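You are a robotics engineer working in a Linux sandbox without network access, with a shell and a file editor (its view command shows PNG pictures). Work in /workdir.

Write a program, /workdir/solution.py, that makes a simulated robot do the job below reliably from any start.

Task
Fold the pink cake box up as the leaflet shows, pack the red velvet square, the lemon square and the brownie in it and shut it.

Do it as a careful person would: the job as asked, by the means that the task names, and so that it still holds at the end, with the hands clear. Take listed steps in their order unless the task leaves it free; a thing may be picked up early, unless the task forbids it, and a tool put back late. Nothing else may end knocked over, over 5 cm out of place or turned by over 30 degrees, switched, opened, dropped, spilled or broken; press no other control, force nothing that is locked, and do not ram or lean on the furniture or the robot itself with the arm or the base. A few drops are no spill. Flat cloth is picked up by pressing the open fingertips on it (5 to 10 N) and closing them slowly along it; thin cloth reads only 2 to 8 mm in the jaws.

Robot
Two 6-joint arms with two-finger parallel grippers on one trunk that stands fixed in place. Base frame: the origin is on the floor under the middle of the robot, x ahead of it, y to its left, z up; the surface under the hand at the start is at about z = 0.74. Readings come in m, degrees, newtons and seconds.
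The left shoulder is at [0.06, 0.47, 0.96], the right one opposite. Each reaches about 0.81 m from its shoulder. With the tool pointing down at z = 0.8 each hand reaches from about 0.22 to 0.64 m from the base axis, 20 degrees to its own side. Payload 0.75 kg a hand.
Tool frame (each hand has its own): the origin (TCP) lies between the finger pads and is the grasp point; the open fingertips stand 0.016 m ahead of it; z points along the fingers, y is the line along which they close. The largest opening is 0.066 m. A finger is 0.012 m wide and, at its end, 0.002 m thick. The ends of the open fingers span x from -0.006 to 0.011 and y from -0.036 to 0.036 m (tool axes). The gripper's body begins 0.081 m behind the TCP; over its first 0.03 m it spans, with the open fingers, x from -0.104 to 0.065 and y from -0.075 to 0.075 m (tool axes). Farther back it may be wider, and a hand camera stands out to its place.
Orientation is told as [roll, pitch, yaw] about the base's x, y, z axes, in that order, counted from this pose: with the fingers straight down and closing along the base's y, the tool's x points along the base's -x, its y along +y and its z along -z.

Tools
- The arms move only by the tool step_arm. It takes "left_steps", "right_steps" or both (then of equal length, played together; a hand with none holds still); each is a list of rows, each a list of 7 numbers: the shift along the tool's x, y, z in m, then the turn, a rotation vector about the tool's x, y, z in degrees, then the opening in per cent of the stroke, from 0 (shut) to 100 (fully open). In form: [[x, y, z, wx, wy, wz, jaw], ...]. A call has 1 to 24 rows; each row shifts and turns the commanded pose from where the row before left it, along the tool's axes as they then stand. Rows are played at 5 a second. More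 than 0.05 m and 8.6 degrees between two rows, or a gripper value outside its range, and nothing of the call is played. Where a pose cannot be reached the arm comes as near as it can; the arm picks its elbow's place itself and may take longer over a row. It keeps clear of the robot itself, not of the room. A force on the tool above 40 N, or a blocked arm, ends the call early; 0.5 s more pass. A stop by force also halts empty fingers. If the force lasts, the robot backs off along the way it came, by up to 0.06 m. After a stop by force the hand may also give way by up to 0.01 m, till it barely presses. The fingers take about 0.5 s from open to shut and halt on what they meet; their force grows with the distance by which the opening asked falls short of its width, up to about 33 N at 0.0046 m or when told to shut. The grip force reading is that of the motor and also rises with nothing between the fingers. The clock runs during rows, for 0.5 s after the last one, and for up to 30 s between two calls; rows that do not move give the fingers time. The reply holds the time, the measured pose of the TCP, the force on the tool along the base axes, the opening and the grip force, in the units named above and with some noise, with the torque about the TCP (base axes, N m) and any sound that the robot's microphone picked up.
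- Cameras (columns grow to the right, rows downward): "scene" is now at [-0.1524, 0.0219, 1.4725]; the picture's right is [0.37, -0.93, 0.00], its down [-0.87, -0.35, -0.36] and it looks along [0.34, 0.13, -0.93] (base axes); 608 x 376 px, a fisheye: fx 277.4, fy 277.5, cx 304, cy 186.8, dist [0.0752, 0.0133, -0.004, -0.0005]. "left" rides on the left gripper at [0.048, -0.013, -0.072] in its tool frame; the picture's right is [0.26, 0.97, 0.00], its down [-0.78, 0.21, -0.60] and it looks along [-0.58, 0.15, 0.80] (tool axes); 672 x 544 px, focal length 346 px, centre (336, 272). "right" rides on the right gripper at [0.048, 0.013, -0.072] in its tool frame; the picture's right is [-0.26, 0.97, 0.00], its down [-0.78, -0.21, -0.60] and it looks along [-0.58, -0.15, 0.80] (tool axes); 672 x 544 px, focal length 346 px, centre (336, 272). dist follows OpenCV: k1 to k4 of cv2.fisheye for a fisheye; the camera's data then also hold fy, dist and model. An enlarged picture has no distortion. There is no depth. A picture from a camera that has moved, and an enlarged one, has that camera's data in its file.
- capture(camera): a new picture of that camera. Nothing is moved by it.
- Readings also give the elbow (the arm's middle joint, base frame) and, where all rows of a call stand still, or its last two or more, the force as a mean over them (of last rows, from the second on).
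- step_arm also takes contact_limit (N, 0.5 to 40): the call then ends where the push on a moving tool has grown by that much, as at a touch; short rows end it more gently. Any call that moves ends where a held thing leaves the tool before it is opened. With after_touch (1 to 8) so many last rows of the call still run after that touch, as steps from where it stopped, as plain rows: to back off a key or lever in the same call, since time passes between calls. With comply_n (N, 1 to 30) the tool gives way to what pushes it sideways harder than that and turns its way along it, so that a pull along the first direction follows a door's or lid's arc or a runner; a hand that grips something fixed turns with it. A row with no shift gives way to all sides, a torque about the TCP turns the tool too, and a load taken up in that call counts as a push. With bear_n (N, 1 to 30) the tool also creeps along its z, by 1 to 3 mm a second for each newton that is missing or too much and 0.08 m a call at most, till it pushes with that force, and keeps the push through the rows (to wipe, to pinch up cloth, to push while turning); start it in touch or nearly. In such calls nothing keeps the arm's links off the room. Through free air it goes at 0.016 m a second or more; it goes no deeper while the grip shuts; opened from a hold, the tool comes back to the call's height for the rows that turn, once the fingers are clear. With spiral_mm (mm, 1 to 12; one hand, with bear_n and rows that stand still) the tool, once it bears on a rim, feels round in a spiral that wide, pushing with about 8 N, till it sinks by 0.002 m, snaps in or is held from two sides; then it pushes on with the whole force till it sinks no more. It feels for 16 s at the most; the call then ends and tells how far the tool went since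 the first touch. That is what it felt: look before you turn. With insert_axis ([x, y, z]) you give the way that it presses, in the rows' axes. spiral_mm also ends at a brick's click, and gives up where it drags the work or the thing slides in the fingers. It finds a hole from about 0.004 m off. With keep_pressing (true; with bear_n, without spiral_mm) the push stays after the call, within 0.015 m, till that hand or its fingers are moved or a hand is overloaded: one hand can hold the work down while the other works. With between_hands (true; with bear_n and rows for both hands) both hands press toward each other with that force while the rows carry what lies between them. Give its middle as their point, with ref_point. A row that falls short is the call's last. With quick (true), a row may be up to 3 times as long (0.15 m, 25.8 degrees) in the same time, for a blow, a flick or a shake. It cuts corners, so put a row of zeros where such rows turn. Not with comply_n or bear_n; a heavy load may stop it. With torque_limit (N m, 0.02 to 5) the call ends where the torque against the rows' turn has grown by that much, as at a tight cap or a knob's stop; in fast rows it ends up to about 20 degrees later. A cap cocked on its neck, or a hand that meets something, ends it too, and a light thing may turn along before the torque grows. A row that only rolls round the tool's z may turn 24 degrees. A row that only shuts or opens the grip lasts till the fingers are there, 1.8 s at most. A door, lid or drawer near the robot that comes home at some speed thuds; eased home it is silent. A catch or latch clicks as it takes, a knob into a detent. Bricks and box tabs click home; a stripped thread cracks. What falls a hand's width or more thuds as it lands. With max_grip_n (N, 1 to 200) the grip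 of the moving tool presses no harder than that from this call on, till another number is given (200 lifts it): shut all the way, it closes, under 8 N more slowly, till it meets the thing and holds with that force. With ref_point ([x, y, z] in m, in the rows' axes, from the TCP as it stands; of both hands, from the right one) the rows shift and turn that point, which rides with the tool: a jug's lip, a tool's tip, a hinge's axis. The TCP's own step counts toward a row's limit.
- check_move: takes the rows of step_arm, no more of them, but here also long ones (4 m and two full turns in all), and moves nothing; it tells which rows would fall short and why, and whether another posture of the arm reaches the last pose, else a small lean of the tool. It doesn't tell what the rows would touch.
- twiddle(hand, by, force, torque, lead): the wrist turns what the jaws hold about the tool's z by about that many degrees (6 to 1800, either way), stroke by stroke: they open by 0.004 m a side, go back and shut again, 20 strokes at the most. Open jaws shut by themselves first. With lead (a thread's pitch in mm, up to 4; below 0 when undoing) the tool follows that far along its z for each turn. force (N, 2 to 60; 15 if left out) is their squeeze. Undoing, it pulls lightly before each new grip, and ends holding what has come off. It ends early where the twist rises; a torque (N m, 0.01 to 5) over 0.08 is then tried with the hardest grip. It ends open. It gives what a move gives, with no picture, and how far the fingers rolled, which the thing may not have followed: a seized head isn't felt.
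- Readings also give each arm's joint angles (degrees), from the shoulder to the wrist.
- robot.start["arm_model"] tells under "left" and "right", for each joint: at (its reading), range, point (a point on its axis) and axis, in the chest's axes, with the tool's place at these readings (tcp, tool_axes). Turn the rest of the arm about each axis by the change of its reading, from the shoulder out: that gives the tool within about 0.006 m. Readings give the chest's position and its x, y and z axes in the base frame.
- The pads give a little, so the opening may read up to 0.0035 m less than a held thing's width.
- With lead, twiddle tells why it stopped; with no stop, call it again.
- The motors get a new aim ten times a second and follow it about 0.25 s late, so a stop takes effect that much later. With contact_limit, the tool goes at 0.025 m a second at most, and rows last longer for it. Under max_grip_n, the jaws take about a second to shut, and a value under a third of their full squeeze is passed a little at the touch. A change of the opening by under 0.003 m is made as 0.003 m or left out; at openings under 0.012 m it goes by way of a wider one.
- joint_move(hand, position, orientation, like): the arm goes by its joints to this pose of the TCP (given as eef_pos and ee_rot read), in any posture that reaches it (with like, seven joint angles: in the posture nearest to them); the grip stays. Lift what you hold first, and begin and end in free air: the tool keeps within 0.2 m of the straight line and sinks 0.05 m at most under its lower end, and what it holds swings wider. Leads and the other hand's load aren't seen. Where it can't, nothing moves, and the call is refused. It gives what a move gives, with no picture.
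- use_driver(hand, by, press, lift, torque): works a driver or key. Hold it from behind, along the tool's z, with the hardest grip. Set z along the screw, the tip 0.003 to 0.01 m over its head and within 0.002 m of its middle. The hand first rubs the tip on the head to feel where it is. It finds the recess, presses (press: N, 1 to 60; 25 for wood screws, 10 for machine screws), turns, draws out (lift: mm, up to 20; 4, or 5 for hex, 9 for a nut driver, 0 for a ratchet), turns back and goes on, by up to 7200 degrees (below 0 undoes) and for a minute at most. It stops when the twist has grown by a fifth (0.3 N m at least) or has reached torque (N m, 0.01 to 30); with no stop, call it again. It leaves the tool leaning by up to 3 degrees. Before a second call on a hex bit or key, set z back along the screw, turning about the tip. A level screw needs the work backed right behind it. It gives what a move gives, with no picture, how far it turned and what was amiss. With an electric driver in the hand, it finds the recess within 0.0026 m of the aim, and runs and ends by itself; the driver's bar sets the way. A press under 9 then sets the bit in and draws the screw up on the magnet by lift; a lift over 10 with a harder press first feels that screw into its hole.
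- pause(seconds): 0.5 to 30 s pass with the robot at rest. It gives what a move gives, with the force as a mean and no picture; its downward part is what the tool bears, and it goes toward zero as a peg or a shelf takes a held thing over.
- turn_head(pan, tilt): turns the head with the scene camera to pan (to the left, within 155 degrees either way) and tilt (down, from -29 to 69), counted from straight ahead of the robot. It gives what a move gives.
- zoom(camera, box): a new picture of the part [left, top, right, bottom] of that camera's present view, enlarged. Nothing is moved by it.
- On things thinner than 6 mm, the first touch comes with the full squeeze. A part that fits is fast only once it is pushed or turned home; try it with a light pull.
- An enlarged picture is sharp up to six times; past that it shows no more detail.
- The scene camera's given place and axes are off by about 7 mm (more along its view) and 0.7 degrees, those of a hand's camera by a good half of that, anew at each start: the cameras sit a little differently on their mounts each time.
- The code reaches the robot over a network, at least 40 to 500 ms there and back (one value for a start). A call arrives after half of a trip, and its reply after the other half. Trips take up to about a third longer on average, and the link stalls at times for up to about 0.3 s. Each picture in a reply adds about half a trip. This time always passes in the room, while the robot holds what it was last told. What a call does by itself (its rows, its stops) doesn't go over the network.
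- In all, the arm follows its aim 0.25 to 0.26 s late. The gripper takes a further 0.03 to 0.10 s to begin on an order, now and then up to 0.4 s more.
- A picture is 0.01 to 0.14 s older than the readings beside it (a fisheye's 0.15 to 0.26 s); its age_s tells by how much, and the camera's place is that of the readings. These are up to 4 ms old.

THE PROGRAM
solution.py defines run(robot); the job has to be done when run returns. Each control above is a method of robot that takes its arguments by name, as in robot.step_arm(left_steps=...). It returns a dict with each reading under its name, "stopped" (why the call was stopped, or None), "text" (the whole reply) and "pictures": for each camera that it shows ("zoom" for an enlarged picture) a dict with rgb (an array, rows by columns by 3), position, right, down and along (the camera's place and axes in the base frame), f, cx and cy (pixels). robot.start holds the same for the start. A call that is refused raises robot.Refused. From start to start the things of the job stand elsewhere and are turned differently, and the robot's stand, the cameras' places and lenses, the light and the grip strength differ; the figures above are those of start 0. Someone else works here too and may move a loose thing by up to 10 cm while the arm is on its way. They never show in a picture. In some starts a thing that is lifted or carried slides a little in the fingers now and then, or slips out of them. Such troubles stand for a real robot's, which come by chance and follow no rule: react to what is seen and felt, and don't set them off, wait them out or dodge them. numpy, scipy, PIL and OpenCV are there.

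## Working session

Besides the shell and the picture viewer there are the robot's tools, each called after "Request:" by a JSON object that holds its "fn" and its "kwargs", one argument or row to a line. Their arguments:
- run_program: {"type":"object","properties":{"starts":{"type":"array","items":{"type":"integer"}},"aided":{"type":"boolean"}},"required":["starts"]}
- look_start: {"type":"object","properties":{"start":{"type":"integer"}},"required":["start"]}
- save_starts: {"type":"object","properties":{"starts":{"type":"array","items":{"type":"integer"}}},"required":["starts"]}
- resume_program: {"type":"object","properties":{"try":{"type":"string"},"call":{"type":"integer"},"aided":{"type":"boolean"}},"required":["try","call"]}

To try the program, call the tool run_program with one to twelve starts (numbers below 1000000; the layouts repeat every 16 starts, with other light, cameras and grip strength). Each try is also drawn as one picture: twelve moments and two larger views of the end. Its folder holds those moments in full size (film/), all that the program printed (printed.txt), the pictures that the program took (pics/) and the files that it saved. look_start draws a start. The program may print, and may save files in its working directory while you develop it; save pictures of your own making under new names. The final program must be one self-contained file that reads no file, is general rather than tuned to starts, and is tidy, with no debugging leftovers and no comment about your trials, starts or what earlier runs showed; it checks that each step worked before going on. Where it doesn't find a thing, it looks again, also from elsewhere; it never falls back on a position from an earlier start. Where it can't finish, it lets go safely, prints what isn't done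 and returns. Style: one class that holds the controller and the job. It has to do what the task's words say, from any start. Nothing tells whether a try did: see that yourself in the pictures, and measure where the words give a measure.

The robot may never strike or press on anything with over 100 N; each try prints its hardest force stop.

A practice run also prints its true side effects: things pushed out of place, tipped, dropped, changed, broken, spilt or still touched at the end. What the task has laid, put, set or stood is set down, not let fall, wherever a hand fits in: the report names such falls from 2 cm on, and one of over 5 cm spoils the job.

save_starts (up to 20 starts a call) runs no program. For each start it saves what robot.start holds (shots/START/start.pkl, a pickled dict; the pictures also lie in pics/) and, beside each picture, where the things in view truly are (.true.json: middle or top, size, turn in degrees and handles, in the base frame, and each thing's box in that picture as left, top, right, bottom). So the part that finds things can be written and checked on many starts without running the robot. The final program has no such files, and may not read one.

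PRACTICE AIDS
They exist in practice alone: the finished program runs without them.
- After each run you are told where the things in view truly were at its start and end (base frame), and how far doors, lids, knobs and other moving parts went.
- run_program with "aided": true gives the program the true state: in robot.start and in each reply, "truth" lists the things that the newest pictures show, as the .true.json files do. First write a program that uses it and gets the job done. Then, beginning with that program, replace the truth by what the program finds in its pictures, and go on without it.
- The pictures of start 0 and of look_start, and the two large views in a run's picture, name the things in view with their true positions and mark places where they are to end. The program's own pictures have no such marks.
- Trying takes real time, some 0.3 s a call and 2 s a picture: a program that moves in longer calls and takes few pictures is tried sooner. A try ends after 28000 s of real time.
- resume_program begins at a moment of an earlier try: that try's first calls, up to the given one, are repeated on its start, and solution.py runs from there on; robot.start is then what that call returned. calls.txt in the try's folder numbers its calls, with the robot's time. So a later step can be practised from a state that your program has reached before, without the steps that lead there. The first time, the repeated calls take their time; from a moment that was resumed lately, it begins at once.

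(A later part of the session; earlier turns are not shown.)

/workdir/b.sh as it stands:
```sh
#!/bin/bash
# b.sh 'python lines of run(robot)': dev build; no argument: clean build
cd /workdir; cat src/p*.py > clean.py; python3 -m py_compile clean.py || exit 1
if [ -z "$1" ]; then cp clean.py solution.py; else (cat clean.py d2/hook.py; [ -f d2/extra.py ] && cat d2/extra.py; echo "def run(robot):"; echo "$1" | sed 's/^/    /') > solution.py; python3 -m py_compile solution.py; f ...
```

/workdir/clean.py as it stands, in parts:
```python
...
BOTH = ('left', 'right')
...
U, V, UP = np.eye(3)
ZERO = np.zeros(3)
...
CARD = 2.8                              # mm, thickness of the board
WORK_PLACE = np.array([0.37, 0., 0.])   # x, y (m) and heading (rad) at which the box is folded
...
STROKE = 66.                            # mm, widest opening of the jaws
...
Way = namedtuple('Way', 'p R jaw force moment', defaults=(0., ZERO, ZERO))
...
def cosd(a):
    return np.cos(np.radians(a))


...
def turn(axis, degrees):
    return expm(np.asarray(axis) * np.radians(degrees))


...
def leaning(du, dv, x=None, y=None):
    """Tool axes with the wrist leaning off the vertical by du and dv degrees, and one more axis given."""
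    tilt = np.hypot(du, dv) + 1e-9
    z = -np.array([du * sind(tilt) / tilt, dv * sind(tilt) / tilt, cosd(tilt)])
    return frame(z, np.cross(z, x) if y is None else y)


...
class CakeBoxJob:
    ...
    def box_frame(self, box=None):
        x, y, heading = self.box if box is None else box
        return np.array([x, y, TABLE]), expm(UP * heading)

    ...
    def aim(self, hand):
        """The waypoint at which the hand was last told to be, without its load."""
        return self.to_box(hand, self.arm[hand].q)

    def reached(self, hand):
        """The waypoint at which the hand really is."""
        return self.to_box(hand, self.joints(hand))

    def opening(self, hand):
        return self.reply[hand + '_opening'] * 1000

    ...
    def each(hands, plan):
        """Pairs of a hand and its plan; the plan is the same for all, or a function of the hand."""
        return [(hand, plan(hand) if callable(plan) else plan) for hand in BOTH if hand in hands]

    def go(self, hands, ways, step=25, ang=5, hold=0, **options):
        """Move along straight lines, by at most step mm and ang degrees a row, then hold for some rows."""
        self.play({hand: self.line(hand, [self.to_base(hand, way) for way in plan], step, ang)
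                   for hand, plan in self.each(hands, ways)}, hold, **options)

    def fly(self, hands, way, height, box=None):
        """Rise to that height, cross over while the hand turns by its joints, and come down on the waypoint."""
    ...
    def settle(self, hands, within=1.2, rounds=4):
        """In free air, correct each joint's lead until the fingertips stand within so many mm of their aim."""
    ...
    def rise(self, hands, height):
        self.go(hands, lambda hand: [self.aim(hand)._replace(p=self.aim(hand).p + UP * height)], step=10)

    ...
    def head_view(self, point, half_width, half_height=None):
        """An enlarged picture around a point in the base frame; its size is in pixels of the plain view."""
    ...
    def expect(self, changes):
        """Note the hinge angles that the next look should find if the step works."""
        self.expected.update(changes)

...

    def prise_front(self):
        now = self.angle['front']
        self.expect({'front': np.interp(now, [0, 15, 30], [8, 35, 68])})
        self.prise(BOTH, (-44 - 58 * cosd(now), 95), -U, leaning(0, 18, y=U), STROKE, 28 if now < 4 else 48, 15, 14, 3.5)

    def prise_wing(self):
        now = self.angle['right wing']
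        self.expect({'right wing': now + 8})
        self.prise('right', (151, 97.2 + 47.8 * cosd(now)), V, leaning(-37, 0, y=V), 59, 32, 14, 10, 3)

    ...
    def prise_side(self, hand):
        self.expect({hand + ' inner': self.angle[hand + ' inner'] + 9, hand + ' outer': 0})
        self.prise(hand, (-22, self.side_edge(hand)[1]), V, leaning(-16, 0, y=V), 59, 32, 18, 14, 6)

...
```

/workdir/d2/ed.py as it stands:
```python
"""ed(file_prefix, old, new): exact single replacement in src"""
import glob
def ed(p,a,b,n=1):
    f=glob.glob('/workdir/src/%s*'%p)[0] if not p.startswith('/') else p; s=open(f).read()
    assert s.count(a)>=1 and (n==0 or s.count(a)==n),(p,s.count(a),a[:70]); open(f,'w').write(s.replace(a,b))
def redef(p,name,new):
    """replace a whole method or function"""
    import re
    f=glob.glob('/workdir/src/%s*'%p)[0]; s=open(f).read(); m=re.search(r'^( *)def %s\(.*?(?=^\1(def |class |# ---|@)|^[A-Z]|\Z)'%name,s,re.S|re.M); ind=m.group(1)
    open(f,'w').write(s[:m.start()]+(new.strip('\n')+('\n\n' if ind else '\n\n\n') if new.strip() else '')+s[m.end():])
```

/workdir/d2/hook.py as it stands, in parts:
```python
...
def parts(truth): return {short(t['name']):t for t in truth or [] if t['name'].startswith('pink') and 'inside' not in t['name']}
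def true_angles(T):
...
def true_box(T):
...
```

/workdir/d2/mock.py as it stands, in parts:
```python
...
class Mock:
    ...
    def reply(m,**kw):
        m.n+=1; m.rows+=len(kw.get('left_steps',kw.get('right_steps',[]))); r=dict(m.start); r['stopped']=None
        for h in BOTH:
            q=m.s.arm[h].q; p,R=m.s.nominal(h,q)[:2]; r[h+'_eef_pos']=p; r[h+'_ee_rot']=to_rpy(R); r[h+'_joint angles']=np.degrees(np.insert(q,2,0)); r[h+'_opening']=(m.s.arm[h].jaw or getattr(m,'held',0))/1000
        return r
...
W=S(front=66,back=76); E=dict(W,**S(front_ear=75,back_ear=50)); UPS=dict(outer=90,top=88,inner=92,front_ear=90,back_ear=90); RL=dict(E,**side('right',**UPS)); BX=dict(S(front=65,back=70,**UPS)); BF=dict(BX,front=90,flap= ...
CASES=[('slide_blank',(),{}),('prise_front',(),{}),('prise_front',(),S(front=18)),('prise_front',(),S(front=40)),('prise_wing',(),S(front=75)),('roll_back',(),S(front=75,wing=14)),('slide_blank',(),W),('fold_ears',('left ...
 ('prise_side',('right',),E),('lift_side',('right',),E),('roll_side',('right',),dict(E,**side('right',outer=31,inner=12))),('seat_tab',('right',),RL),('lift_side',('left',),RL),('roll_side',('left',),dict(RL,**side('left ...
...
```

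Request:
{"fn": "resume_program", "kwargs": {
  "try": "061_start13",
  "call": 80,
  "aided": true
}}

```text
start 13: the program ran to its end; ended at 154 s after 19 calls; force stops 0; side effects: cake box is still touched; picture: runs/064_start13/film.png
truly, at the start (base frame, m): pink cake box middle [0.347, 0.011, 0.741], turned -114.0 degrees; red velvet square middle [0.294, 0.311, 0.755], turned -76.0 degrees; pink cake box inside top [0.35, 0.009, 0.743], turned -114.0 degrees; lemon square middle [0.469, 0.316, 0.754], turned 116.0 degrees; brownie middle [0.552, -0.286, 0.752], turned 126.0 degrees; pink cake box right front ear middle [0.231, -0.073, 0.741], turned to -0.0 degrees (shut 90.0, open 0.0); pink cake box right outer wall middle [0.291, -0.115, 0.741], turned to -0.0 degrees (shut 90.0, open 0.0); pink cake box right wall top middle [0.278, -0.144, 0.741], turned to -0.0 degrees (shut 90.0, open 0.0); pink cake box front wall middle [0.28, 0.041, 0.741], turned to -0.0 degrees (shut 90.0, open 0.0); pink cake box right back ear middle [0.361, -0.131, 0.741], turned to 0.0 degrees (shut 90.0, open 0.0); pink cake box right inner wall middle [0.265, -0.173, 0.741], turned to 0.0 degrees (shut 90.0, open 0.0); pink cake box back wall middle [0.413, -0.019, 0.741], turned to -0.0 degrees (shut 90.0, open 0.0); pink cake box left wall top middle [0.416, 0.166, 0.741], turned to -0.0 degrees (shut 90.0, open 0.0); pink cake box left front ear middle [0.332, 0.153, 0.741], turned to -0.0 degrees (shut 90.0, open 0.0); pink cake box left inner wall middle [0.429, 0.195, 0.741], turned to -0.0 degrees (shut 90.0, open 0.0); pink cake box left outer wall middle [0.403, 0.137, 0.741], turned to -0.0 degrees (shut 90.0, open 0.0)
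truly, at the end (base frame, m): pink cake box middle [0.38, 0.003, 0.741], turned -91.0 degrees; red velvet square middle [0.294, 0.311, 0.755], turned -76.0 degrees; pink cake box inside top [0.384, 0.002, 0.743], turned -91.0 degrees; lemon square middle [0.469, 0.316, 0.754], turned 116.0 degrees; pink cake box left front ear middle [0.311, 0.128, 0.742], turned to 0.2 degrees (shut 90.0, open 0.0); pink cake box right front ear middle [0.307, -0.12, 0.742], turned to 0.0 degrees (shut 90.0, open 0.0); pink cake box right outer wall middle [0.378, -0.135, 0.742], turned to 0.0 degrees (shut 90.0, open 0.0); pink cake box left outer wall middle [0.382, 0.14, 0.742], turned to 0.0 degrees (shut 90.0, open 0.0); pink cake box left wall top middle [0.383, 0.172, 0.742], turned to -0.0 degrees (shut 90.0, open 0.0); pink cake box right wall top middle [0.377, -0.167, 0.742], turned to -0.0 degrees (shut 90.0, open 0.0); pink cake box front wall middle [0.307, 0.004, 0.742], turned to 0.1 degrees (shut 90.0, open 0.0); pink cake box left inner wall middle [0.383, 0.204, 0.742], turned to -0.0 degrees (shut 90.0, open 0.0); pink cake box right inner wall middle [0.377, -0.199, 0.742], turned to -0.0 degrees (shut 90.0, open 0.0); pink cake box right back ear middle [0.449, -0.122, 0.742], turned to 0.2 degrees (shut 90.0, open 0.0); pink cake box left back ear middle [0.453, 0.125, 0.742], turned to 0.0 degrees (shut 90.0, open 0.0); pink cake box back wall middle [0.453, 0.001, 0.742], turned to 0.0 degrees (shut 90.0, open 0.0)
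truly, parts that move: pink cake box right front ear turns from 90 (shut) to 0 (open) degrees: -0 at the start, -0 to -0 on the way, 0 at the end; pink cake box right outer wall turns from 90 (shut) to 0 (open) degrees: -0 at the start, -0 to -0 on the way, 0 at the end; pink cake box right wall top turns from 90 (shut) to 0 (open) degrees: -0 at the start, -0 to -0 on the way, -0 at the end; pink cake box front wall turns from 90 (shut) to 0 (open) degrees: -0 at the start, -0 to 11.9 on the way, 0.1 at the end; pink cake box right back ear turns from 90 (shut) to 0 (open) degrees: 0 at the start, 0 to 0.2 on the way, 0.2 at the end; pink cake box right inner wall turns from 90 (shut) to 0 (open) degrees: 0 at the start, 0 to 0 on the way, -0 at the end; pink cake box back wall turns from 90 (shut) to 0 (open) degrees: -0 at the start, -0 to -0 on the way, 0 at the end; pink cake box left wall top turns from 90 (shut) to 0 (open) degrees: -0 at the start, -0 to -0 on the way, -0 at the end
nudged  | out 97.5,0.3,v96 heel 32.0,6.9 r-6 o65.9 g0 F-8,8,4 | out 94.6,0.4,v95 heel 29.5,7.5 r-6 o65.5 g0 F-6,-6,2 | F-0.0 du4.7
press  | out 97.3,-1.0,v96 heel 32.3,1.5 r-2 o65.1 g0 F-9,4,21 | out 94.2,-1.1,v97 heel 29.5,1.7 r-2 o64.7 g0 F-10,-3,20 | F0.0 du5.2
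jaw  | out 96.3,-1.0,v96 heel 31.9,1.6 r-2 o64.4 g10 F-9,3,23 | out 93.4,-1.2,v98 heel 29.4,1.6 r-3 o64.0 g10 F-6,0,21 | F0.0 du5.3
a4  | out 96.2,3.2,v97 heel 32.6,1.5 r2 o63.6 g10 F-11,3,18 | out 93.4,3.2,v98 heel 29.4,1.8 r1 o64.0 g10 F-11,-4,20 | F4.3 du5.3
a8  | out 95.8,6.8,v97 heel 33.7,1.2 r5 o62.4 g10 F-12,3,18 | out 92.8,7.7,v98 heel 29.1,1.9 r5 o64.0 g9 F-11,-3,20 | F8.0 du5.3
a12  | out 94.7,11.0,v98 heel 33.4,1.2 r9 o62.0 g10 F-14,4,22 | out 91.9,11.5,v98 heel 29.1,1.6 r9 o63.6 g10 F-11,-3,19 | F11.9 du5.5
a16  | out 89.3,13.5,v98 heel 33.7,1.2 r12 o56.9 g0 F-13,2,19 | out 83.7,13.7,v99 heel 29.2,1.9 r12 o55.8 g0 F-8,0,17 | F0.1 du5.4
```

```bash
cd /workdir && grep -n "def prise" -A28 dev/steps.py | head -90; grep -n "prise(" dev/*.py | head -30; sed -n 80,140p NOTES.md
```

```text
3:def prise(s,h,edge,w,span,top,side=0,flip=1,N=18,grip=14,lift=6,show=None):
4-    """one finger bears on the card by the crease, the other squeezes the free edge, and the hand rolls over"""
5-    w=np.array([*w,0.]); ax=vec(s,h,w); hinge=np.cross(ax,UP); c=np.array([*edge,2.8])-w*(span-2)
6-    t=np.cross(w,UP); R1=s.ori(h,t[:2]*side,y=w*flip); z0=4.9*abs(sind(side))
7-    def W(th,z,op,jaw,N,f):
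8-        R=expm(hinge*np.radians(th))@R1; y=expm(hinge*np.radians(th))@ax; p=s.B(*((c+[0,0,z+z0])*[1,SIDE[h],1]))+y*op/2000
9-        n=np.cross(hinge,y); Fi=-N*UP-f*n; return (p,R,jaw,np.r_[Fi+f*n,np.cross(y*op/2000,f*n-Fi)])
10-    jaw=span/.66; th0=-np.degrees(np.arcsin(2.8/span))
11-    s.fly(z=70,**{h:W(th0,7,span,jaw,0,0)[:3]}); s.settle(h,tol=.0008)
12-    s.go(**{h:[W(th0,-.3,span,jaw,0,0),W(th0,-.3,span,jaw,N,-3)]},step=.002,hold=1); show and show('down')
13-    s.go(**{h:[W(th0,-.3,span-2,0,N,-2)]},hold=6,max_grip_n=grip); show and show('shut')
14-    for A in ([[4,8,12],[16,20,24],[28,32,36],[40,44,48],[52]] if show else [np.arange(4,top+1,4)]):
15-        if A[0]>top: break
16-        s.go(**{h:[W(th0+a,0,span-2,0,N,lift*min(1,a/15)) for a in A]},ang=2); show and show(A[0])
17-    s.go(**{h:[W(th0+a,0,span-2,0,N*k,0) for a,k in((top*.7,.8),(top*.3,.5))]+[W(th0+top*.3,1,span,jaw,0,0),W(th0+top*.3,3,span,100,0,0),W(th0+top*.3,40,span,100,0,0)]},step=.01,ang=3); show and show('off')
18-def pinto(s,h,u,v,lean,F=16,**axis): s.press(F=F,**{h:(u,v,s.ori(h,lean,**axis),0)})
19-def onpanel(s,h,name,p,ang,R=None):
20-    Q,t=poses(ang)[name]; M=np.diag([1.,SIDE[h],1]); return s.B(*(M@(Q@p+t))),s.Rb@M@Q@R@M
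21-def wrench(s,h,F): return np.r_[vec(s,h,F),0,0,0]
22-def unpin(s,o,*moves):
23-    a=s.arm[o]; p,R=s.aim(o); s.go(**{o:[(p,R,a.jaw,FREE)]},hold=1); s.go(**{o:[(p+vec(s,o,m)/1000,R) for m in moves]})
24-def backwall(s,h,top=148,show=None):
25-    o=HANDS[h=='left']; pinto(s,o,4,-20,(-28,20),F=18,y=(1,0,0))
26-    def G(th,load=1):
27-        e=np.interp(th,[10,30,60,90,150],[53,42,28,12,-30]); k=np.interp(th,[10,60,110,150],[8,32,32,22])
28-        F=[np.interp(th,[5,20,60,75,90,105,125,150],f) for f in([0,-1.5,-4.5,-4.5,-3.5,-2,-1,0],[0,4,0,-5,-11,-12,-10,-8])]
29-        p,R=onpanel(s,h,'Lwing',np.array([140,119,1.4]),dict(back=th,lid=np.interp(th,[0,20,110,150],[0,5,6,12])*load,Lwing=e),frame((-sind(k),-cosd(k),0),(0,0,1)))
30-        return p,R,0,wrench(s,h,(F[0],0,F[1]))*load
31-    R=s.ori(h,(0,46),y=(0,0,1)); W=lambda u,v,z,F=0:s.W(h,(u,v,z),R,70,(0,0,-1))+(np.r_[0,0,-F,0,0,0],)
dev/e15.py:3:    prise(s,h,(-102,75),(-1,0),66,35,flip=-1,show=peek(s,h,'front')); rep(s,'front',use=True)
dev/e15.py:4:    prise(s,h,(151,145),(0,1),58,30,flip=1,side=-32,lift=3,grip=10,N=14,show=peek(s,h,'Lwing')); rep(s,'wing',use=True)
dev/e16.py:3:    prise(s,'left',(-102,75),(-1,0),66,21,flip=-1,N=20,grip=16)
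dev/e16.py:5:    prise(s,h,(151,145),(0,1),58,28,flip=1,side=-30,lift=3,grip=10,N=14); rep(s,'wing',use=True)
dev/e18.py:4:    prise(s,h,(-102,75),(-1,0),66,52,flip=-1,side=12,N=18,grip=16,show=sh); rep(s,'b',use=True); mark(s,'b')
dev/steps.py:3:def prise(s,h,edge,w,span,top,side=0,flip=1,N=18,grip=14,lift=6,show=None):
```

```bash
cd /workdir && cat > d2/extra.py <<'E'
def tips(s,h,out):
    w=s.reached(h); y=w.R[:,1]*np.sign(w.R[:,1]@out); o=s.opening(h); c=4.9*abs(w.R[2,0])
    return w.p+y*o/2-c*UP, w.p-y*o/2-c*UP, np.degrees(np.arcsin(y[2]))
def truth(s):
    o,R=s.box_frame(); s.head_view(o,64); T=parts(s.robot.truth); return T,true_angles(T)
def trial(s,hands,lean=18,P=15,A=3,G=11,v=95,z=-1,top=24,xs=1):
    out=-U; hinge=np.cross(out,UP); R=leaning(0,lean,y=U); edge=np.array([-102,v,4.9*abs(R[2,0])]); span=66
    hands=[h for h in BOTH if h in hands]
    def at(gap,z,roll,press=0,share=.5,jaw=66,w=66,push=0):
        Q=turn(hinge,roll); T=Q@out*w/2
        return Way(edge+out*gap+z*UP-T,Q@R,jaw,-press*UP-push*out,np.cross(T,-(2*share-1)*press*UP)/1000)
    s.fly(hands,at(5,7,-7),40); s.settle(hands,.8)
    s.go(hands,[at(5,0,-6),at(-4,0,-6)],step=2,hold=1)
    g={h:tips(s,h,out)[0]@out-102 for h in hands}
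    s.go(hands,lambda h:[at(g[h],z,-2.4,3),at(g[h],z,-2.4,P,.2,push=A)],step=2,ang=2,hold=2)
    b={h:tips(s,h,out)[1]@out-102 for h in hands}
    s.go(hands,lambda h:[at(g[h],z,-2.4,P,.2,57,push=A)],hold=4,max_grip_n=G)
    def roll(h,a,j):
        Q=turn(hinge,a-2.4); w=s.opening(h); T=Q@out*w/2
        return Way(edge+out*b[h]+(CARD+z)*UP+T,Q@R,j,-P*UP-A*out,np.cross(T,(P+14/len(hands)*min(1,a/15))*UP)/1000)
    log=[]; last={h:s.opening(h) for h in hands}
    for a in range(2,top+1,2):
        try: s.go(hands,lambda h:[roll(h,a,57)],ang=2.1)
        except Trouble: log.append('STOP'); break
        log.append(' '.join('%.1f/%.1f'%(tips(s,h,out)[0][2],s.opening(h)) for h in hands))
        if max(map(s.opening,hands))<58.5: break
    print(hands,dict(lean=lean,P=P,A=A,G=G,z=z),'|',' | '.join(log),'g%.0f'%s.reply[hands[0]+'_grip_force'])
    s.go(hands,lambda h:[s.aim(h)._replace(jaw=66)],hold=2); s.rise(hands,25)
    T,TA=truth(s); s.box=true_box(T)+s.off; print('   front %.1f box'%TA['front'],(s.box-WORK_PLACE)*[1e3,1e3,57.3])
E
./b.sh "s=begin(robot,'061_start13/80')
trial(s,'left',0,15,3,11,v=60)
trial(s,'left',18,15,3,11,v=60)
trial(s,'left',-10,15,3,11,v=60)
trial(s,'left',0,20,4,15,v=60)
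trial(s,'left',0,15,3,11,v=60,z=0)"
```

```text
(no output)
```

Request:
{"fn": "resume_program", "kwargs": {
  "try": "061_start13",
  "call": 80,
  "aided": true
}}

```text
start 13: the program ran to its end; ended at 247 s after 83 calls; force stops 0; side effects: none; picture: runs/065_start13/film.png
truly, at the start (base frame, m): pink cake box middle [0.347, 0.011, 0.741], turned -114.0 degrees; red velvet square middle [0.294, 0.311, 0.755], turned -76.0 degrees; pink cake box inside top [0.35, 0.009, 0.743], turned -114.0 degrees; lemon square middle [0.469, 0.316, 0.754], turned 116.0 degrees; brownie middle [0.552, -0.286, 0.752], turned 126.0 degrees; pink cake box right front ear middle [0.231, -0.073, 0.741], turned to -0.0 degrees (shut 90.0, open 0.0); pink cake box right outer wall middle [0.291, -0.115, 0.741], turned to -0.0 degrees (shut 90.0, open 0.0); pink cake box right wall top middle [0.278, -0.144, 0.741], turned to -0.0 degrees (shut 90.0, open 0.0); pink cake box front wall middle [0.28, 0.041, 0.741], turned to -0.0 degrees (shut 90.0, open 0.0); pink cake box right back ear middle [0.361, -0.131, 0.741], turned to 0.0 degrees (shut 90.0, open 0.0); pink cake box right inner wall middle [0.265, -0.173, 0.741], turned to 0.0 degrees (shut 90.0, open 0.0); pink cake box back wall middle [0.413, -0.019, 0.741], turned to -0.0 degrees (shut 90.0, open 0.0); pink cake box left wall top middle [0.416, 0.166, 0.741], turned to -0.0 degrees (shut 90.0, open 0.0); pink cake box left front ear middle [0.332, 0.153, 0.741], turned to -0.0 degrees (shut 90.0, open 0.0); pink cake box left inner wall middle [0.429, 0.195, 0.741], turned to -0.0 degrees (shut 90.0, open 0.0); pink cake box left outer wall middle [0.403, 0.137, 0.741], turned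 to -0.0 degrees (shut 90.0, open 0.0)
truly, at the end (base frame, m): pink cake box middle [0.41, 0.001, 0.742], turned -95.0 degrees; red velvet square middle [0.294, 0.311, 0.755], turned -76.0 degrees; pink cake box inside top [0.414, 0.001, 0.743], turned -95.0 degrees; lemon square middle [0.469, 0.316, 0.754], turned 116.0 degrees; brownie middle [0.552, -0.286, 0.752], turned 126.0 degrees; pink cake box front wall middle [0.337, 0.007, 0.743], turned to 2.8 degrees (shut 90.0, open 0.0); pink cake box left front ear middle [0.35, 0.131, 0.743], turned to 0.2 degrees (shut 90.0, open 0.0); pink cake box left outer wall middle [0.422, 0.138, 0.742], turned to 0.0 degrees (shut 90.0, open 0.0); pink cake box left wall top middle [0.425, 0.17, 0.742], turned to -0.0 degrees (shut 90.0, open 0.0); pink cake box back wall middle [0.483, -0.006, 0.742], turned to 0.0 degrees (shut 90.0, open 0.0); pink cake box left back ear middle [0.492, 0.118, 0.742], turned to 0.0 degrees (shut 90.0, open 0.0); pink cake box left inner wall middle [0.428, 0.201, 0.742], turned to 0.0 degrees (shut 90.0, open 0.0); butter cube middle [0.315, -0.433, 0.757], turned -85.0 degrees; pink cake box right front ear middle [0.328, -0.116, 0.743], turned to 0.1 degrees (shut 90.0, open 0.0); butter plate middle [0.315, -0.46, 0.744], turned -90.0 degrees; butter cube middle [0.315, -0.487, 0.757], turned -94.0 degrees
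truly, parts that move: pink cake box right front ear turns from 90 (shut) to 0 (open) degrees: -0 at the start, -0 to 0.1 on the way, 0.1 at the end; pink cake box right outer wall turns from 90 (shut) to 0 (open) degrees: -0 at the start, -0 to -0 on the way, -0 at the end; pink cake box right wall top turns from 90 (shut) to 0 (open) degrees: -0 at the start, -0 to -0 on the way, -0 at the end; pink cake box front wall turns from 90 (shut) to 0 (open) degrees: -0 at the start, -0.1 to 19.1 on the way, 2.8 at the end; pink cake box right back ear turns from 90 (shut) to 0 (open) degrees: 0 at the start, 0 to 0 on the way, 0 at the end; pink cake box right inner wall turns from 90 (shut) to 0 (open) degrees: 0 at the start, 0 to 0 on the way, -0 at the end; pink cake box back wall turns from 90 (shut) to 0 (open) degrees: -0 at the start, -0 to -0 on the way, 0 at the end; pink cake box left wall top turns from 90 (shut) to 0 (open) degrees: -0 at the start, -0 to -0 on the way, -0 at the end
['left'] {'lean': 0, 'P': 15, 'A': 3, 'G': 11, 'z': -1} | 1.5/55.4 g0
   front 0.0 box [11.1  1.2 -1.4]
['left'] {'lean': 18, 'P': 15, 'A': 3, 'G': 11, 'z': -1} | 1.3/62.4 | 3.2/62.4 | 5.5/62.4 | 7.2/62.4 | 9.1/62.0 | 11.3/62.0 | 13.0/62.0 | 13.6/56.9 g0
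   front 0.0 box [16.9  0.4 -2.4]
['left'] {'lean': -10, 'P': 15, 'A': 3, 'G': 11, 'z': -1} | 1.8/64.0 | 3.8/64.0 | 5.8/63.6 | 7.8/63.6 | 10.1/63.6 | 12.3/63.6 | 13.4/58.5 | 14.6/57.7 g0
   front 0.0 box [22.  -0.3 -3.1]
['left'] {'lean': 0, 'P': 20, 'A': 4, 'G': 15, 'z': -1} | 1.6/55.0 g0
   front 0.1 box [29.9 -0.9 -3.5]
['left'] {'lean': 0, 'P': 15, 'A': 3, 'G': 11, 'z': 0} | 1.2/64.4 | 3.2/64.4 | 5.8/64.4 | 7.4/64.0 | 9.9/64.0 | 11.6/64.0 | 14.0/63.6 | 16.3/63.6 | 17.5/63.6 | 17.9/58.1 g0
   front 2.8 box [36.8 -0.4 -4.5]
```

```bash
cd /workdir && cat > d2/extra.py <<'E'
def tips(s,h,out):
    w=s.reached(h); y=w.R[:,1]*np.sign(w.R[:,1]@out); o=s.opening(h); c=4.9*abs(w.R[2,0])
    return w.p+y*o/2-c*UP, w.p-y*o/2-c*UP, np.degrees(np.arcsin(y[2]))
def truth(s):
    o,R=s.box_frame(); s.head_view(o,64); T=parts(s.robot.truth); return T,true_angles(T)
def trial(s,h,lean=0,P=18,A=3,G=(8,16),v=35,z=0,top=24,share=.1):
    out=-U; hinge=np.cross(out,UP); R=leaning(0,lean,y=U); edge=np.array([-102,v,4.9*abs(R[2,0])]); span=66
    log=[]
    def note(t): a,b,r=tips(s,h,out); log.append('%s %.0f,%.1f/%.0f,%.1f/%.1f F%.0f'%(t,a@out,a[2],b@out,b[2],s.opening(h),np.linalg.norm(s.reply[h+'_ft_force'])))
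    def at(gap,z,roll,press=0,share=.5,jaw=66,w=66,push=0):
        Q=turn(hinge,roll); T=Q@out*w/2
        return Way(edge+out*gap+z*UP-T,Q@R,jaw,-press*UP-push*out,np.cross(T,-(2*share-1)*press*UP)/1000)
    s.fly(h,at(5,7,-7),40); s.settle(h,.8)
    s.go(h,[at(5,0,-6),at(-3,0,-6)],step=2,hold=1); note('n')
    g=tips(s,h,out)[0]@out-102
    s.go(h,[at(g,z,-2.4,3),at(g,z,-2.4,P,share,push=A)],step=2,ang=2,hold=2); note('p')
    b=tips(s,h,out)[1]@out-102
    s.go(h,[at(g,z,-2.4,P,share,56,push=A)],hold=4,max_grip_n=G[0]); note('j')
    def roll(a,j):
        Q=turn(hinge,a-2.4); w=s.opening(h); T=Q@out*w/2
        return Way(edge+out*b+(CARD+z)*UP+T,Q@R,j,-P*UP-A*out,np.cross(T,(P+14*min(1,a/15))*UP)/1000)
    for a in range(4,top+1,4):
        if s.opening(h)<58: break
        try: s.go(h,[roll(a,56)],ang=2.1,max_grip_n=float(np.interp(a,[4,16],G)))
        except Trouble: log.append('STOP'); break
        note(a)
    print(dict(lean=lean,P=P,A=A,G=G,z=z),'|',' | '.join(log),'g%.0f'%s.reply[h+'_grip_force'])
    s.go(h,[roll(0,56)._replace(force=-5*UP,moment=ZERO)],ang=4)
    s.go(h,[s.aim(h)._replace(jaw=66)],hold=2); s.rise(h,25)
    T,TA=truth(s); s.box=true_box(T)+s.off; print('   front %.1f box'%TA['front'],(s.box-WORK_PLACE)*[1e3,1e3,57.3])
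E
./b.sh "s=begin(robot,'061_start13/80')
trial(s,'left',0,top=8)
trial(s,'left',0,z=-1,top=8)
trial(s,'left',0,z=1,top=8)
trial(s,'left',5,top=8)
trial(s,'left',0,top=40)"
```

```text
(no output)
```

Request:
{"fn": "resume_program", "kwargs": {
  "try": "061_start13",
  "call": 80,
  "aided": true
}}

```text
start 13: the program ran to its end; ended at 244 s after 69 calls; force stops 0; side effects: none; picture: runs/066_start13/film.png
truly, at the start (base frame, m): pink cake box middle [0.347, 0.011, 0.741], turned -114.0 degrees; red velvet square middle [0.294, 0.311, 0.755], turned -76.0 degrees; pink cake box inside top [0.35, 0.009, 0.743], turned -114.0 degrees; lemon square middle [0.469, 0.316, 0.754], turned 116.0 degrees; brownie middle [0.552, -0.286, 0.752], turned 126.0 degrees; pink cake box right front ear middle [0.231, -0.073, 0.741], turned to -0.0 degrees (shut 90.0, open 0.0); pink cake box right outer wall middle [0.291, -0.115, 0.741], turned to -0.0 degrees (shut 90.0, open 0.0); pink cake box right wall top middle [0.278, -0.144, 0.741], turned to -0.0 degrees (shut 90.0, open 0.0); pink cake box front wall middle [0.28, 0.041, 0.741], turned to -0.0 degrees (shut 90.0, open 0.0); pink cake box right back ear middle [0.361, -0.131, 0.741], turned to 0.0 degrees (shut 90.0, open 0.0); pink cake box right inner wall middle [0.265, -0.173, 0.741], turned to 0.0 degrees (shut 90.0, open 0.0); pink cake box back wall middle [0.413, -0.019, 0.741], turned to -0.0 degrees (shut 90.0, open 0.0); pink cake box left wall top middle [0.416, 0.166, 0.741], turned to -0.0 degrees (shut 90.0, open 0.0); pink cake box left front ear middle [0.332, 0.153, 0.741], turned to -0.0 degrees (shut 90.0, open 0.0); pink cake box left inner wall middle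 [0.429, 0.195, 0.741], turned to -0.0 degrees (shut 90.0, open 0.0); pink cake box left outer wall middle [0.403, 0.137, 0.741], turned to -0.0 degrees (shut 90.0, open 0.0)
truly, at the end (base frame, m): pink cake box middle [0.407, 0.003, 0.742], turned -94.0 degrees; red velvet square middle [0.294, 0.311, 0.755], turned -76.0 degrees; pink cake box inside top [0.411, 0.002, 0.743], turned -94.0 degrees; lemon square middle [0.469, 0.316, 0.754], turned 116.0 degrees; brownie middle [0.552, -0.286, 0.752], turned 126.0 degrees; pink cake box front wall middle [0.334, 0.007, 0.741], turned to 0.0 degrees (shut 90.0, open 0.0); pink cake box left front ear middle [0.343, 0.131, 0.742], turned to 0.2 degrees (shut 90.0, open 0.0); pink cake box left outer wall middle [0.415, 0.14, 0.742], turned to 0.2 degrees (shut 90.0, open 0.0); pink cake box back wall middle [0.48, -0.002, 0.742], turned to -0.0 degrees (shut 90.0, open 0.0); pink cake box right front ear middle [0.328, -0.116, 0.742], turned to 0.0 degrees (shut 90.0, open 0.0); pink cake box left wall top middle [0.417, 0.172, 0.742], turned to -0.0 degrees (shut 90.0, open 0.0); pink cake box left back ear middle [0.486, 0.122, 0.742], turned to 0.0 degrees (shut 90.0, open 0.0); butter cube middle [0.315, -0.433, 0.757], turned -85.0 degrees; pink cake box right outer wall middle [0.398, -0.135, 0.742], turned to 0.0 degrees (shut 90.0, open 0.0); pink cake box left inner wall middle [0.419, 0.204, 0.742], turned to -0.0 degrees (shut 90.0, open 0.0); butter plate middle [0.315, -0.46, 0.744], turned -90.0 degrees
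truly, parts that move: pink cake box right front ear turns from 90 (shut) to 0 (open) degrees: -0 at the start, -0 to -0 on the way, 0 at the end; pink cake box right outer wall turns from 90 (shut) to 0 (open) degrees: -0 at the start, -0 to 0.1 on the way, 0 at the end; pink cake box right wall top turns from 90 (shut) to 0 (open) degrees: -0 at the start, -0 to -0 on the way, -0 at the end; pink cake box front wall turns from 90 (shut) to 0 (open) degrees: -0 at the start, -0 to 13.6 on the way, 0 at the end; pink cake box right back ear turns from 90 (shut) to 0 (open) degrees: 0 at the start, 0 to 0 on the way, 0 at the end; pink cake box right inner wall turns from 90 (shut) to 0 (open) degrees: 0 at the start, 0 to 0 on the way, -0 at the end; pink cake box back wall turns from 90 (shut) to 0 (open) degrees: -0 at the start, -0 to -0 on the way, -0 at the end; pink cake box left wall top turns from 90 (shut) to 0 (open) degrees: -0 at the start, -0 to -0 on the way, -0 at the end
{'lean': 0, 'P': 18, 'A': 3, 'G': (8, 16), 'z': 0} | n 101,0.5/35,7.6/65.9 F18 | p 100,-0.6/36,1.8/64.7 F29 | j 100,-0.5/35,1.7/64.7 F27 | 4 100,3.9/36,2.0/64.4 F28 | 8 100,7.9/35,1.7/64.4 F27 g10
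   front 0.0 box [ 5.9  1.5 -1.5]
{'lean': 0, 'P': 18, 'A': 3, 'G': (8, 16), 'z': -1} | n 101,-0.9/36,5.5/65.9 F17 | p 101,-0.4/35,1.9/65.9 F30 | j 100,-0.4/35,2.0/65.5 F29 | 4 100,3.7/35,1.8/65.5 F32 | 8 100,7.9/35,1.8/65.1 F31 g10
   front 0.0 box [12.9  0.3 -1.5]
{'lean': 0, 'P': 18, 'A': 3, 'G': (8, 16), 'z': 1} | n 98,0.8/32,7.7/65.9 F19 | p 97,-0.7/32,1.8/65.5 F25 | j 97,-0.4/32,1.9/65.5 F24 | 4 97,3.7/32,1.7/65.1 F27 | 8 97,8.0/32,1.7/65.1 F29 g10
   front 0.0 box [23.  -0.2 -2. ]
{'lean': 5, 'P': 18, 'A': 3, 'G': (8, 16), 'z': 0} | n 101,-0.9/35,5.6/65.9 F19 | p 100,-1.3/34,1.7/65.9 F28 | j 100,-1.2/34,1.7/65.5 F27 | 4 100,3.5/34,1.8/65.5 F29 | 8 99,7.6/35,1.8/65.1 F27 g10
   front 0.3 box [29.1 -0.5 -2.2]
{'lean': 0, 'P': 18, 'A': 3, 'G': (8, 16), 'z': 0} | n 98,1.2/33,8.4/65.9 F19 | p 98,-1.0/32,1.8/65.5 F27 | j 97,-0.8/32,1.8/65.1 F28 | 4 97,3.3/32,1.6/65.1 F30 | 8 97,7.6/32,1.7/64.7 F30 | 12 96,11.7/33,1.5/64.7 F30 | 16 88,14.2/33,1.6/56.9 F29 g0
   front 0.0 box [33.6  1.4 -3. ]
```

```bash
cd /workdir && rm d2/extra.py
python3 - <<'E'
exec(open('d2/ed.py').read())
redef('p4','prise','''
    def prise(self, hands, edge, out, R, span, top, press, lift, raised=False):
        """Lift a panel: one finger bears behind its crease, the other squeezes its edge, and the hand rolls.

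        The fingertips' hold on a flat panel is slight, so two hands take a deeper one in turn.
        """
        hinge = np.cross(out, UP)
        edge = np.array([*edge, 4.9 * abs(R[2, 0])])
        level = -np.degrees(CARD / span)
        bearing = -press * UP - 3 * out
        shut = 0 if raised else span - 9

        def beyond_edge(hand, finger):
            now = self.reached(hand)
            return (now.p - edge) @ out + finger * abs(now.R[:, 1] @ out) * self.opening(hand) / 2

        def nudge(gap, z, roll=-6, load=0.):
            Q = turn(hinge, roll)
            half = Q @ out * span / 2
            return Way(edge + z * UP + out * gap - half, Q @ R, span,
                       bearing * load, np.cross(half, .8 * press * load * UP) / 1000)

        def rolled(hand, roll, jaw, lift=0., load=1., z=0):
            Q = turn(hinge, roll + level)
            half = Q @ out * (jaw if jaw > shut else self.opening(hand)) / 2
            return Way(edge + out * heel[hand] + (CARD + z) * UP + half, Q @ R, jaw,
                       bearing * load, np.cross(half, (press * load + 2 * lift) * UP) / 1000)

        def roll(hands, stages, ang=2, **options):
            self.go(hands, lambda hand: [rolled(hand, *stage) for stage in stages], step=10, ang=ang, **options)
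            return raised or all(self.opening(hand) > shut + 2 for hand in heel)

        self.fly(hands, nudge(6, 7), 85)
        self.settle(hands, .8)
        self.go(hands, [nudge(6, 0), nudge(-5, 0)], step=2, hold=1)
        self.go(hands, lambda hand: [nudge(beyond_edge(hand, 1), 0, level, k) for k in (.2, 1)], ang=2, hold=2)
        heel = {hand: beyond_edge(hand, -1) for hand, _ in self.each(hands, None)}
        holding, at = roll(hands, [(0, shut)], hold=4, max_grip_n=8), 0
        if holding and len(heel) == 2 and not raised:
            holding = roll(hands, [(7, shut, lift / 2)], max_grip_n=10)
            for hand in heel:
                holding = holding and roll(hand, [(7, STROKE), (0, STROKE)], hold=1)
                holding = holding and roll(hand, [(0, shut, lift / 2)], hold=3)
        while holding and at < top:
            at += 8
            holding = roll(hands, [(at, shut, lift * min(1, at / 15))], max_grip_n=min(7 + at / 3, 14))
        roll(hands, [(.7 * at, shut, 0, .8), (.4 * at, shut, 0, .5)], 3)
        roll(hands, [(.4 * at, span, 0, 0, 1), (.3 * at, STROKE, 0, 0, 4), (.2 * at, STROKE, 0, 0, 70)], 3)
''')
redef('p4','prise_front','''
    def prise_front(self):
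        now = self.angle['front']
        self.expect({'front': np.interp(now, [0, 15, 25], [22, 35, 68])})
        self.prise(BOTH, (-44 - 58 * cosd(now), 90), -U, leaning(0, 20, y=U), 63, 48, 16, 3.5, now > 12)
''')
ed('p4',"leaning(-37, 0, y=V), 59, 32, 14, 10, 3)","leaning(-37, 0, y=V), 55, 32, 15, 3)")
ed('p4',"leaning(-16, 0, y=V), 59, 32, 18, 14, 6)","leaning(-16, 0, y=V), 59, 32, 17, 4)")
E
python3 d2/mock.py prise_front prise_wing prise_side 2>&1 | tail -8
./b.sh "s=begin(robot,'061_start13/80'); s.limit=4; s.watch('prise_front'); play(s,'raise_front','raise_front')"
```

```text
   prise_front:897 table 10
   prise_front:897 table 10
rows 439
```

Request:
{"fn": "resume_program", "kwargs": {
  "try": "061_start13",
  "call": 80,
  "aided": true
}}

```text
start 13: the program ran to its end; ended at 251 s after 95 calls; force stops 0; side effects: none; picture: runs/067_start13/film.png
truly, at the start (base frame, m): pink cake box middle [0.347, 0.011, 0.741], turned -114.0 degrees; red velvet square middle [0.294, 0.311, 0.755], turned -76.0 degrees; pink cake box inside top [0.35, 0.009, 0.743], turned -114.0 degrees; lemon square middle [0.469, 0.316, 0.754], turned 116.0 degrees; brownie middle [0.552, -0.286, 0.752], turned 126.0 degrees; pink cake box right front ear middle [0.231, -0.073, 0.741], turned to -0.0 degrees (shut 90.0, open 0.0); pink cake box right outer wall middle [0.291, -0.115, 0.741], turned to -0.0 degrees (shut 90.0, open 0.0); pink cake box right wall top middle [0.278, -0.144, 0.741], turned to -0.0 degrees (shut 90.0, open 0.0); pink cake box front wall middle [0.28, 0.041, 0.741], turned to -0.0 degrees (shut 90.0, open 0.0); pink cake box right back ear middle [0.361, -0.131, 0.741], turned to 0.0 degrees (shut 90.0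, open 0.0); pink cake box right inner wall middle [0.265, -0.173, 0.741], turned to 0.0 degrees (shut 90.0, open 0.0); pink cake box back wall middle [0.413, -0.019, 0.741], turned to -0.0 degrees (shut 90.0, open 0.0); pink cake box left wall top middle [0.416, 0.166, 0.741], turned to -0.0 degrees (shut 90.0, open 0.0); pink cake box left front ear middle [0.332, 0.153, 0.741], turned to -0.0 degrees (shut 90.0, open 0.0); pink cake box left inner wall middle [0.429, 0.195, 0.741], turned to -0.0 degrees (shut 90.0, open 0.0); pink cake box left outer wall middle [0.403, 0.137, 0.741], turned to -0.0 degrees (shut 90.0, open 0.0)
truly, at the end (base frame, m): pink cake box middle [0.388, -0.001, 0.742], turned -93.0 degrees; red velvet square middle [0.294, 0.311, 0.755], turned -76.0 degrees; pink cake box inside top [0.392, -0.002, 0.743], turned -93.0 degrees; lemon square middle [0.469, 0.316, 0.754], turned 116.0 degrees; brownie middle [0.552, -0.286, 0.752], turned 126.0 degrees; butter cube middle [0.315, -0.433, 0.757], turned -85.0 degrees; butter plate middle [0.315, -0.46, 0.744], turned -90.0 degrees; butter cube middle [0.315, -0.487, 0.757], turned -94.0 degrees; creaming paddle middle [0.445, -0.46, 0.786], turned 0.0 degrees; push pop lid middle [0.43, 0.473, 0.754], turned -90.0 degrees; pink cake box right inner wall middle [0.379, -0.202, 0.742], turned to -0.0 degrees (shut 90.0, open 0.0); pink cake box left inner wall middle [0.398, 0.2, 0.742], turned to -0.0 degrees (shut 90.0, open 0.0); pink cake box right wall top middle [0.38, -0.171, 0.742], turned to -0.0 degrees (shut 90.0, open 0.0); swirl-topped sponge middle [0.437, 0.572, 0.766], turned -90.0 degrees; pink cake box left wall top middle [0.397, 0.168, 0.742], turned to -0.0 degrees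 (shut 90.0, open 0.0); pink cake box right outer wall middle [0.382, -0.139, 0.742], turned to 0.0 degrees (shut 90.0, open 0.0)
truly, parts that move: pink cake box right front ear turns from 90 (shut) to 0 (open) degrees: -0 at the start, -0 to -0 on the way, 0 at the end; pink cake box right outer wall turns from 90 (shut) to 0 (open) degrees: -0 at the start, -0 to -0 on the way, 0 at the end; pink cake box right wall top turns from 90 (shut) to 0 (open) degrees: -0 at the start, -0 to -0 on the way, -0 at the end; pink cake box front wall turns from 90 (shut) to 0 (open) degrees: -0 at the start, -0 to 14.8 on the way, 0 at the end; pink cake box right back ear turns from 90 (shut) to 0 (open) degrees: 0 at the start, 0 to 0.2 on the way, 0.2 at the end; pink cake box right inner wall turns from 90 (shut) to 0 (open) degrees: 0 at the start, 0 to 0 on the way, -0 at the end; pink cake box back wall turns from 90 (shut) to 0 (open) degrees: -0 at the start, -0 to -0 on the way, 0 at the end; pink cake box left wall top turns from 90 (shut) to 0 (open) degrees: -0 at the start, -0 to -0 on the way, -0 at the end
   L852.0  | | d3,-1,1 t0 l-2,1,1 F-9,8,3 o63 r0,0,0 F-7,-7,3 o63
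   L853.0  | | d3,-1,1 t0 l0,2,-1 F-8,2,18 o63 r0,2,-1 F-8,0,19 o62
   L847.0  | | d3,-1,1 t0 l0,2,-1 F-8,2,19 o62 r0,2,-1 F-8,0,17 o62
   L847.0  | F7 | d3,-1,1 t0 l-1,3,-2 F-7,-2,19 o60 r0,2,-1 F-11,-3,21 o62
   L847.0  | | d4,-1,0 t0 l0,4,-1 F5,-11,7 o66 r0,2,-1 F-9,0,21 o61
   L847.0  | | d4,-1,1 t0 l1,5,-1 F0,-2,4 o57 r0,2,-1 F-9,0,21 o61
   L847.0  | | d4,-1,1 t0 l0,5,-1 F-1,-2,5 o56 r4,4,-1 F9,12,5 o66
   L847.0  | | d4,-1,1 t0 l0,5,-1 F0,-2,5 o56 r4,5,-1 F5,8,7 o62
   L847.0  | F15 | d4,-1,1 t0 l-4,5,-2 F-17,6,23 o56 r2,5,-1 F-9,-4,19 o61
   L847.0  | F10 | d8,-1,0 t0 l-1,5,-1 F5,-6,1 o56 r0,5,-1 F6,5,-1 o56
   L847.0  | F0 | d11,-2,-1 t0 l-1,1,1 F1,0,-7 o66 r1,0,1 F0,-1,-8 o66
#109 prise_front |  | 13,0,-2 
   L852.0  | | d3,-1,0 t0 l-1,0,0 F-8,9,4 o63 r-2,1,0 F-6,-7,3 o63
   L853.0  | | d3,-1,0 t0 l1,1,-1 F-7,0,19 o63 r0,3,-1 F-8,-2,19 o62
   L847.0  | | d3,-1,0 t0 l0,1,-1 F-9,0,19 o62 r0,3,-1 F-9,-2,19 o62
   L847.0  | F7 | d3,-1,0 t0 l0,2,-2 F-12,1,20 o62 r0,4,-1 F-10,-3,20 o61
   L847.0  | | d3,-1,0 t0 l1,2,-1 F4,-12,8 o66 r0,4,-1 F-9,0,20 o61
   L847.0  | | d3,-1,0 t0 l1,2,-1 F0,-4,10 o60 r0,4,-1 F-7,1,20 o61
   L847.0  | | d5,-2,-1 t0 l2,3,-1 F-4,0,7 o56 r1,5,-1 F7,11,3 o66
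   L847.0  | | d5,-2,-1 t0 l2,3,-1 F-4,0,8 o56 r2,6,-1 F6,9,5 o59
   L847.0  | F14 | d5,-2,-1 t0 l-2,4,-2 F-19,10,23 o56 r-1,7,-1 F-13,-6,23 o57
   L847.0  | F9 | d9,-1,-1 t0 l1,4,-1 F4,-5,3 o56 r1,6,-1 F4,4,3 o57
   L847.0  | F0 | d12,-2,-1 t0 l2,0,-1 F-1,2,-9 o66 r-1,2,1 F0,-1,-8 o66
#138 prise_front |  | 24,-2,-3 
#146 slide_blank |  | 4,0,-1 
   L852.0  | | d3,-1,0 t0 l-1,-3,2 F-8,9,4 o64 r-1,0,0 F-7,-7,4 o63
   L853.0  | | d3,0,0 t0 l0,1,-1 F-4,0,15 o63 r0,3,-1 F-5,4,14 o63
   L847.0  | | d3,0,0 t0 l0,1,-1 F-6,0,16 o63 r0,3,-1 F-3,2,17 o62
   L847.0  | F7 | d3,0,0 t0 l0,1,-2 F-10,1,16 o62 r-1,4,-1 F-11,-3,20 o61
   L847.0  | | d3,0,0 t0 l4,8,-1 F9,-11,6 o66 r-1,4,-1 F-7,-1,20 o61
   L847.0  | | d3,0,0 t0 l2,9,-1 F5,-10,7 o61 r0,4,-1 F-7,0,19 o61
   L847.0  | | d3,0,0 t0 l1,9,-1 F1,-6,7 o59 r0,4,-1 F6,12,4 o66
   L847.0  | | d3,0,0 t0 l0,9,-1 F-1,-3,7 o57 r-1,5,-1 F3,7,9 o56
   L847.0  | F15 | d6,-1,0 t0 l-2,8,-1 F-18,16,27 o57 r-2,7,-2 F-14,-6,21 o55
   L847.0  | F10 | d9,-1,0 t0 l0,8,-1 F6,-7,2 o55 r0,7,-1 F4,1,4 o55
   L847.0  | F0 | d12,-3,-1 t0 l2,1,2 F-1,2,-7 o66 r-1,1,0 F0,-1,-8 o66
#175 prise_front |  | 15,-2,-2 
NOT DONE: dev limit 
end #175 sim 250s real 197s cpu 5s
```

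```bash
cd /workdir && python3 - <<'E'
exec(open('d2/ed.py').read())
ed('p4',"shut = 0 if raised else span - 9","shut = 0 if raised else span - 17")
ed('p4',"(jaw if jaw > shut else self.opening(hand))","max(jaw, self.opening(hand))")
ed('p4',"holding = roll(hands, [(7, shut, lift / 2)], max_grip_n=10)","holding = roll(hands, [(7, shut, lift / 2)])")
ed('p4',"all(self.opening(hand) > shut + 2 for hand in heel)","all(self.opening(hand) > shut + 4 for hand in heel)")
E
./b.sh "s=begin(robot,'061_start13/80'); s.limit=3; s.watch('prise_front'); play(s,'raise_front','raise_front')"
```

```text
(no output)
```

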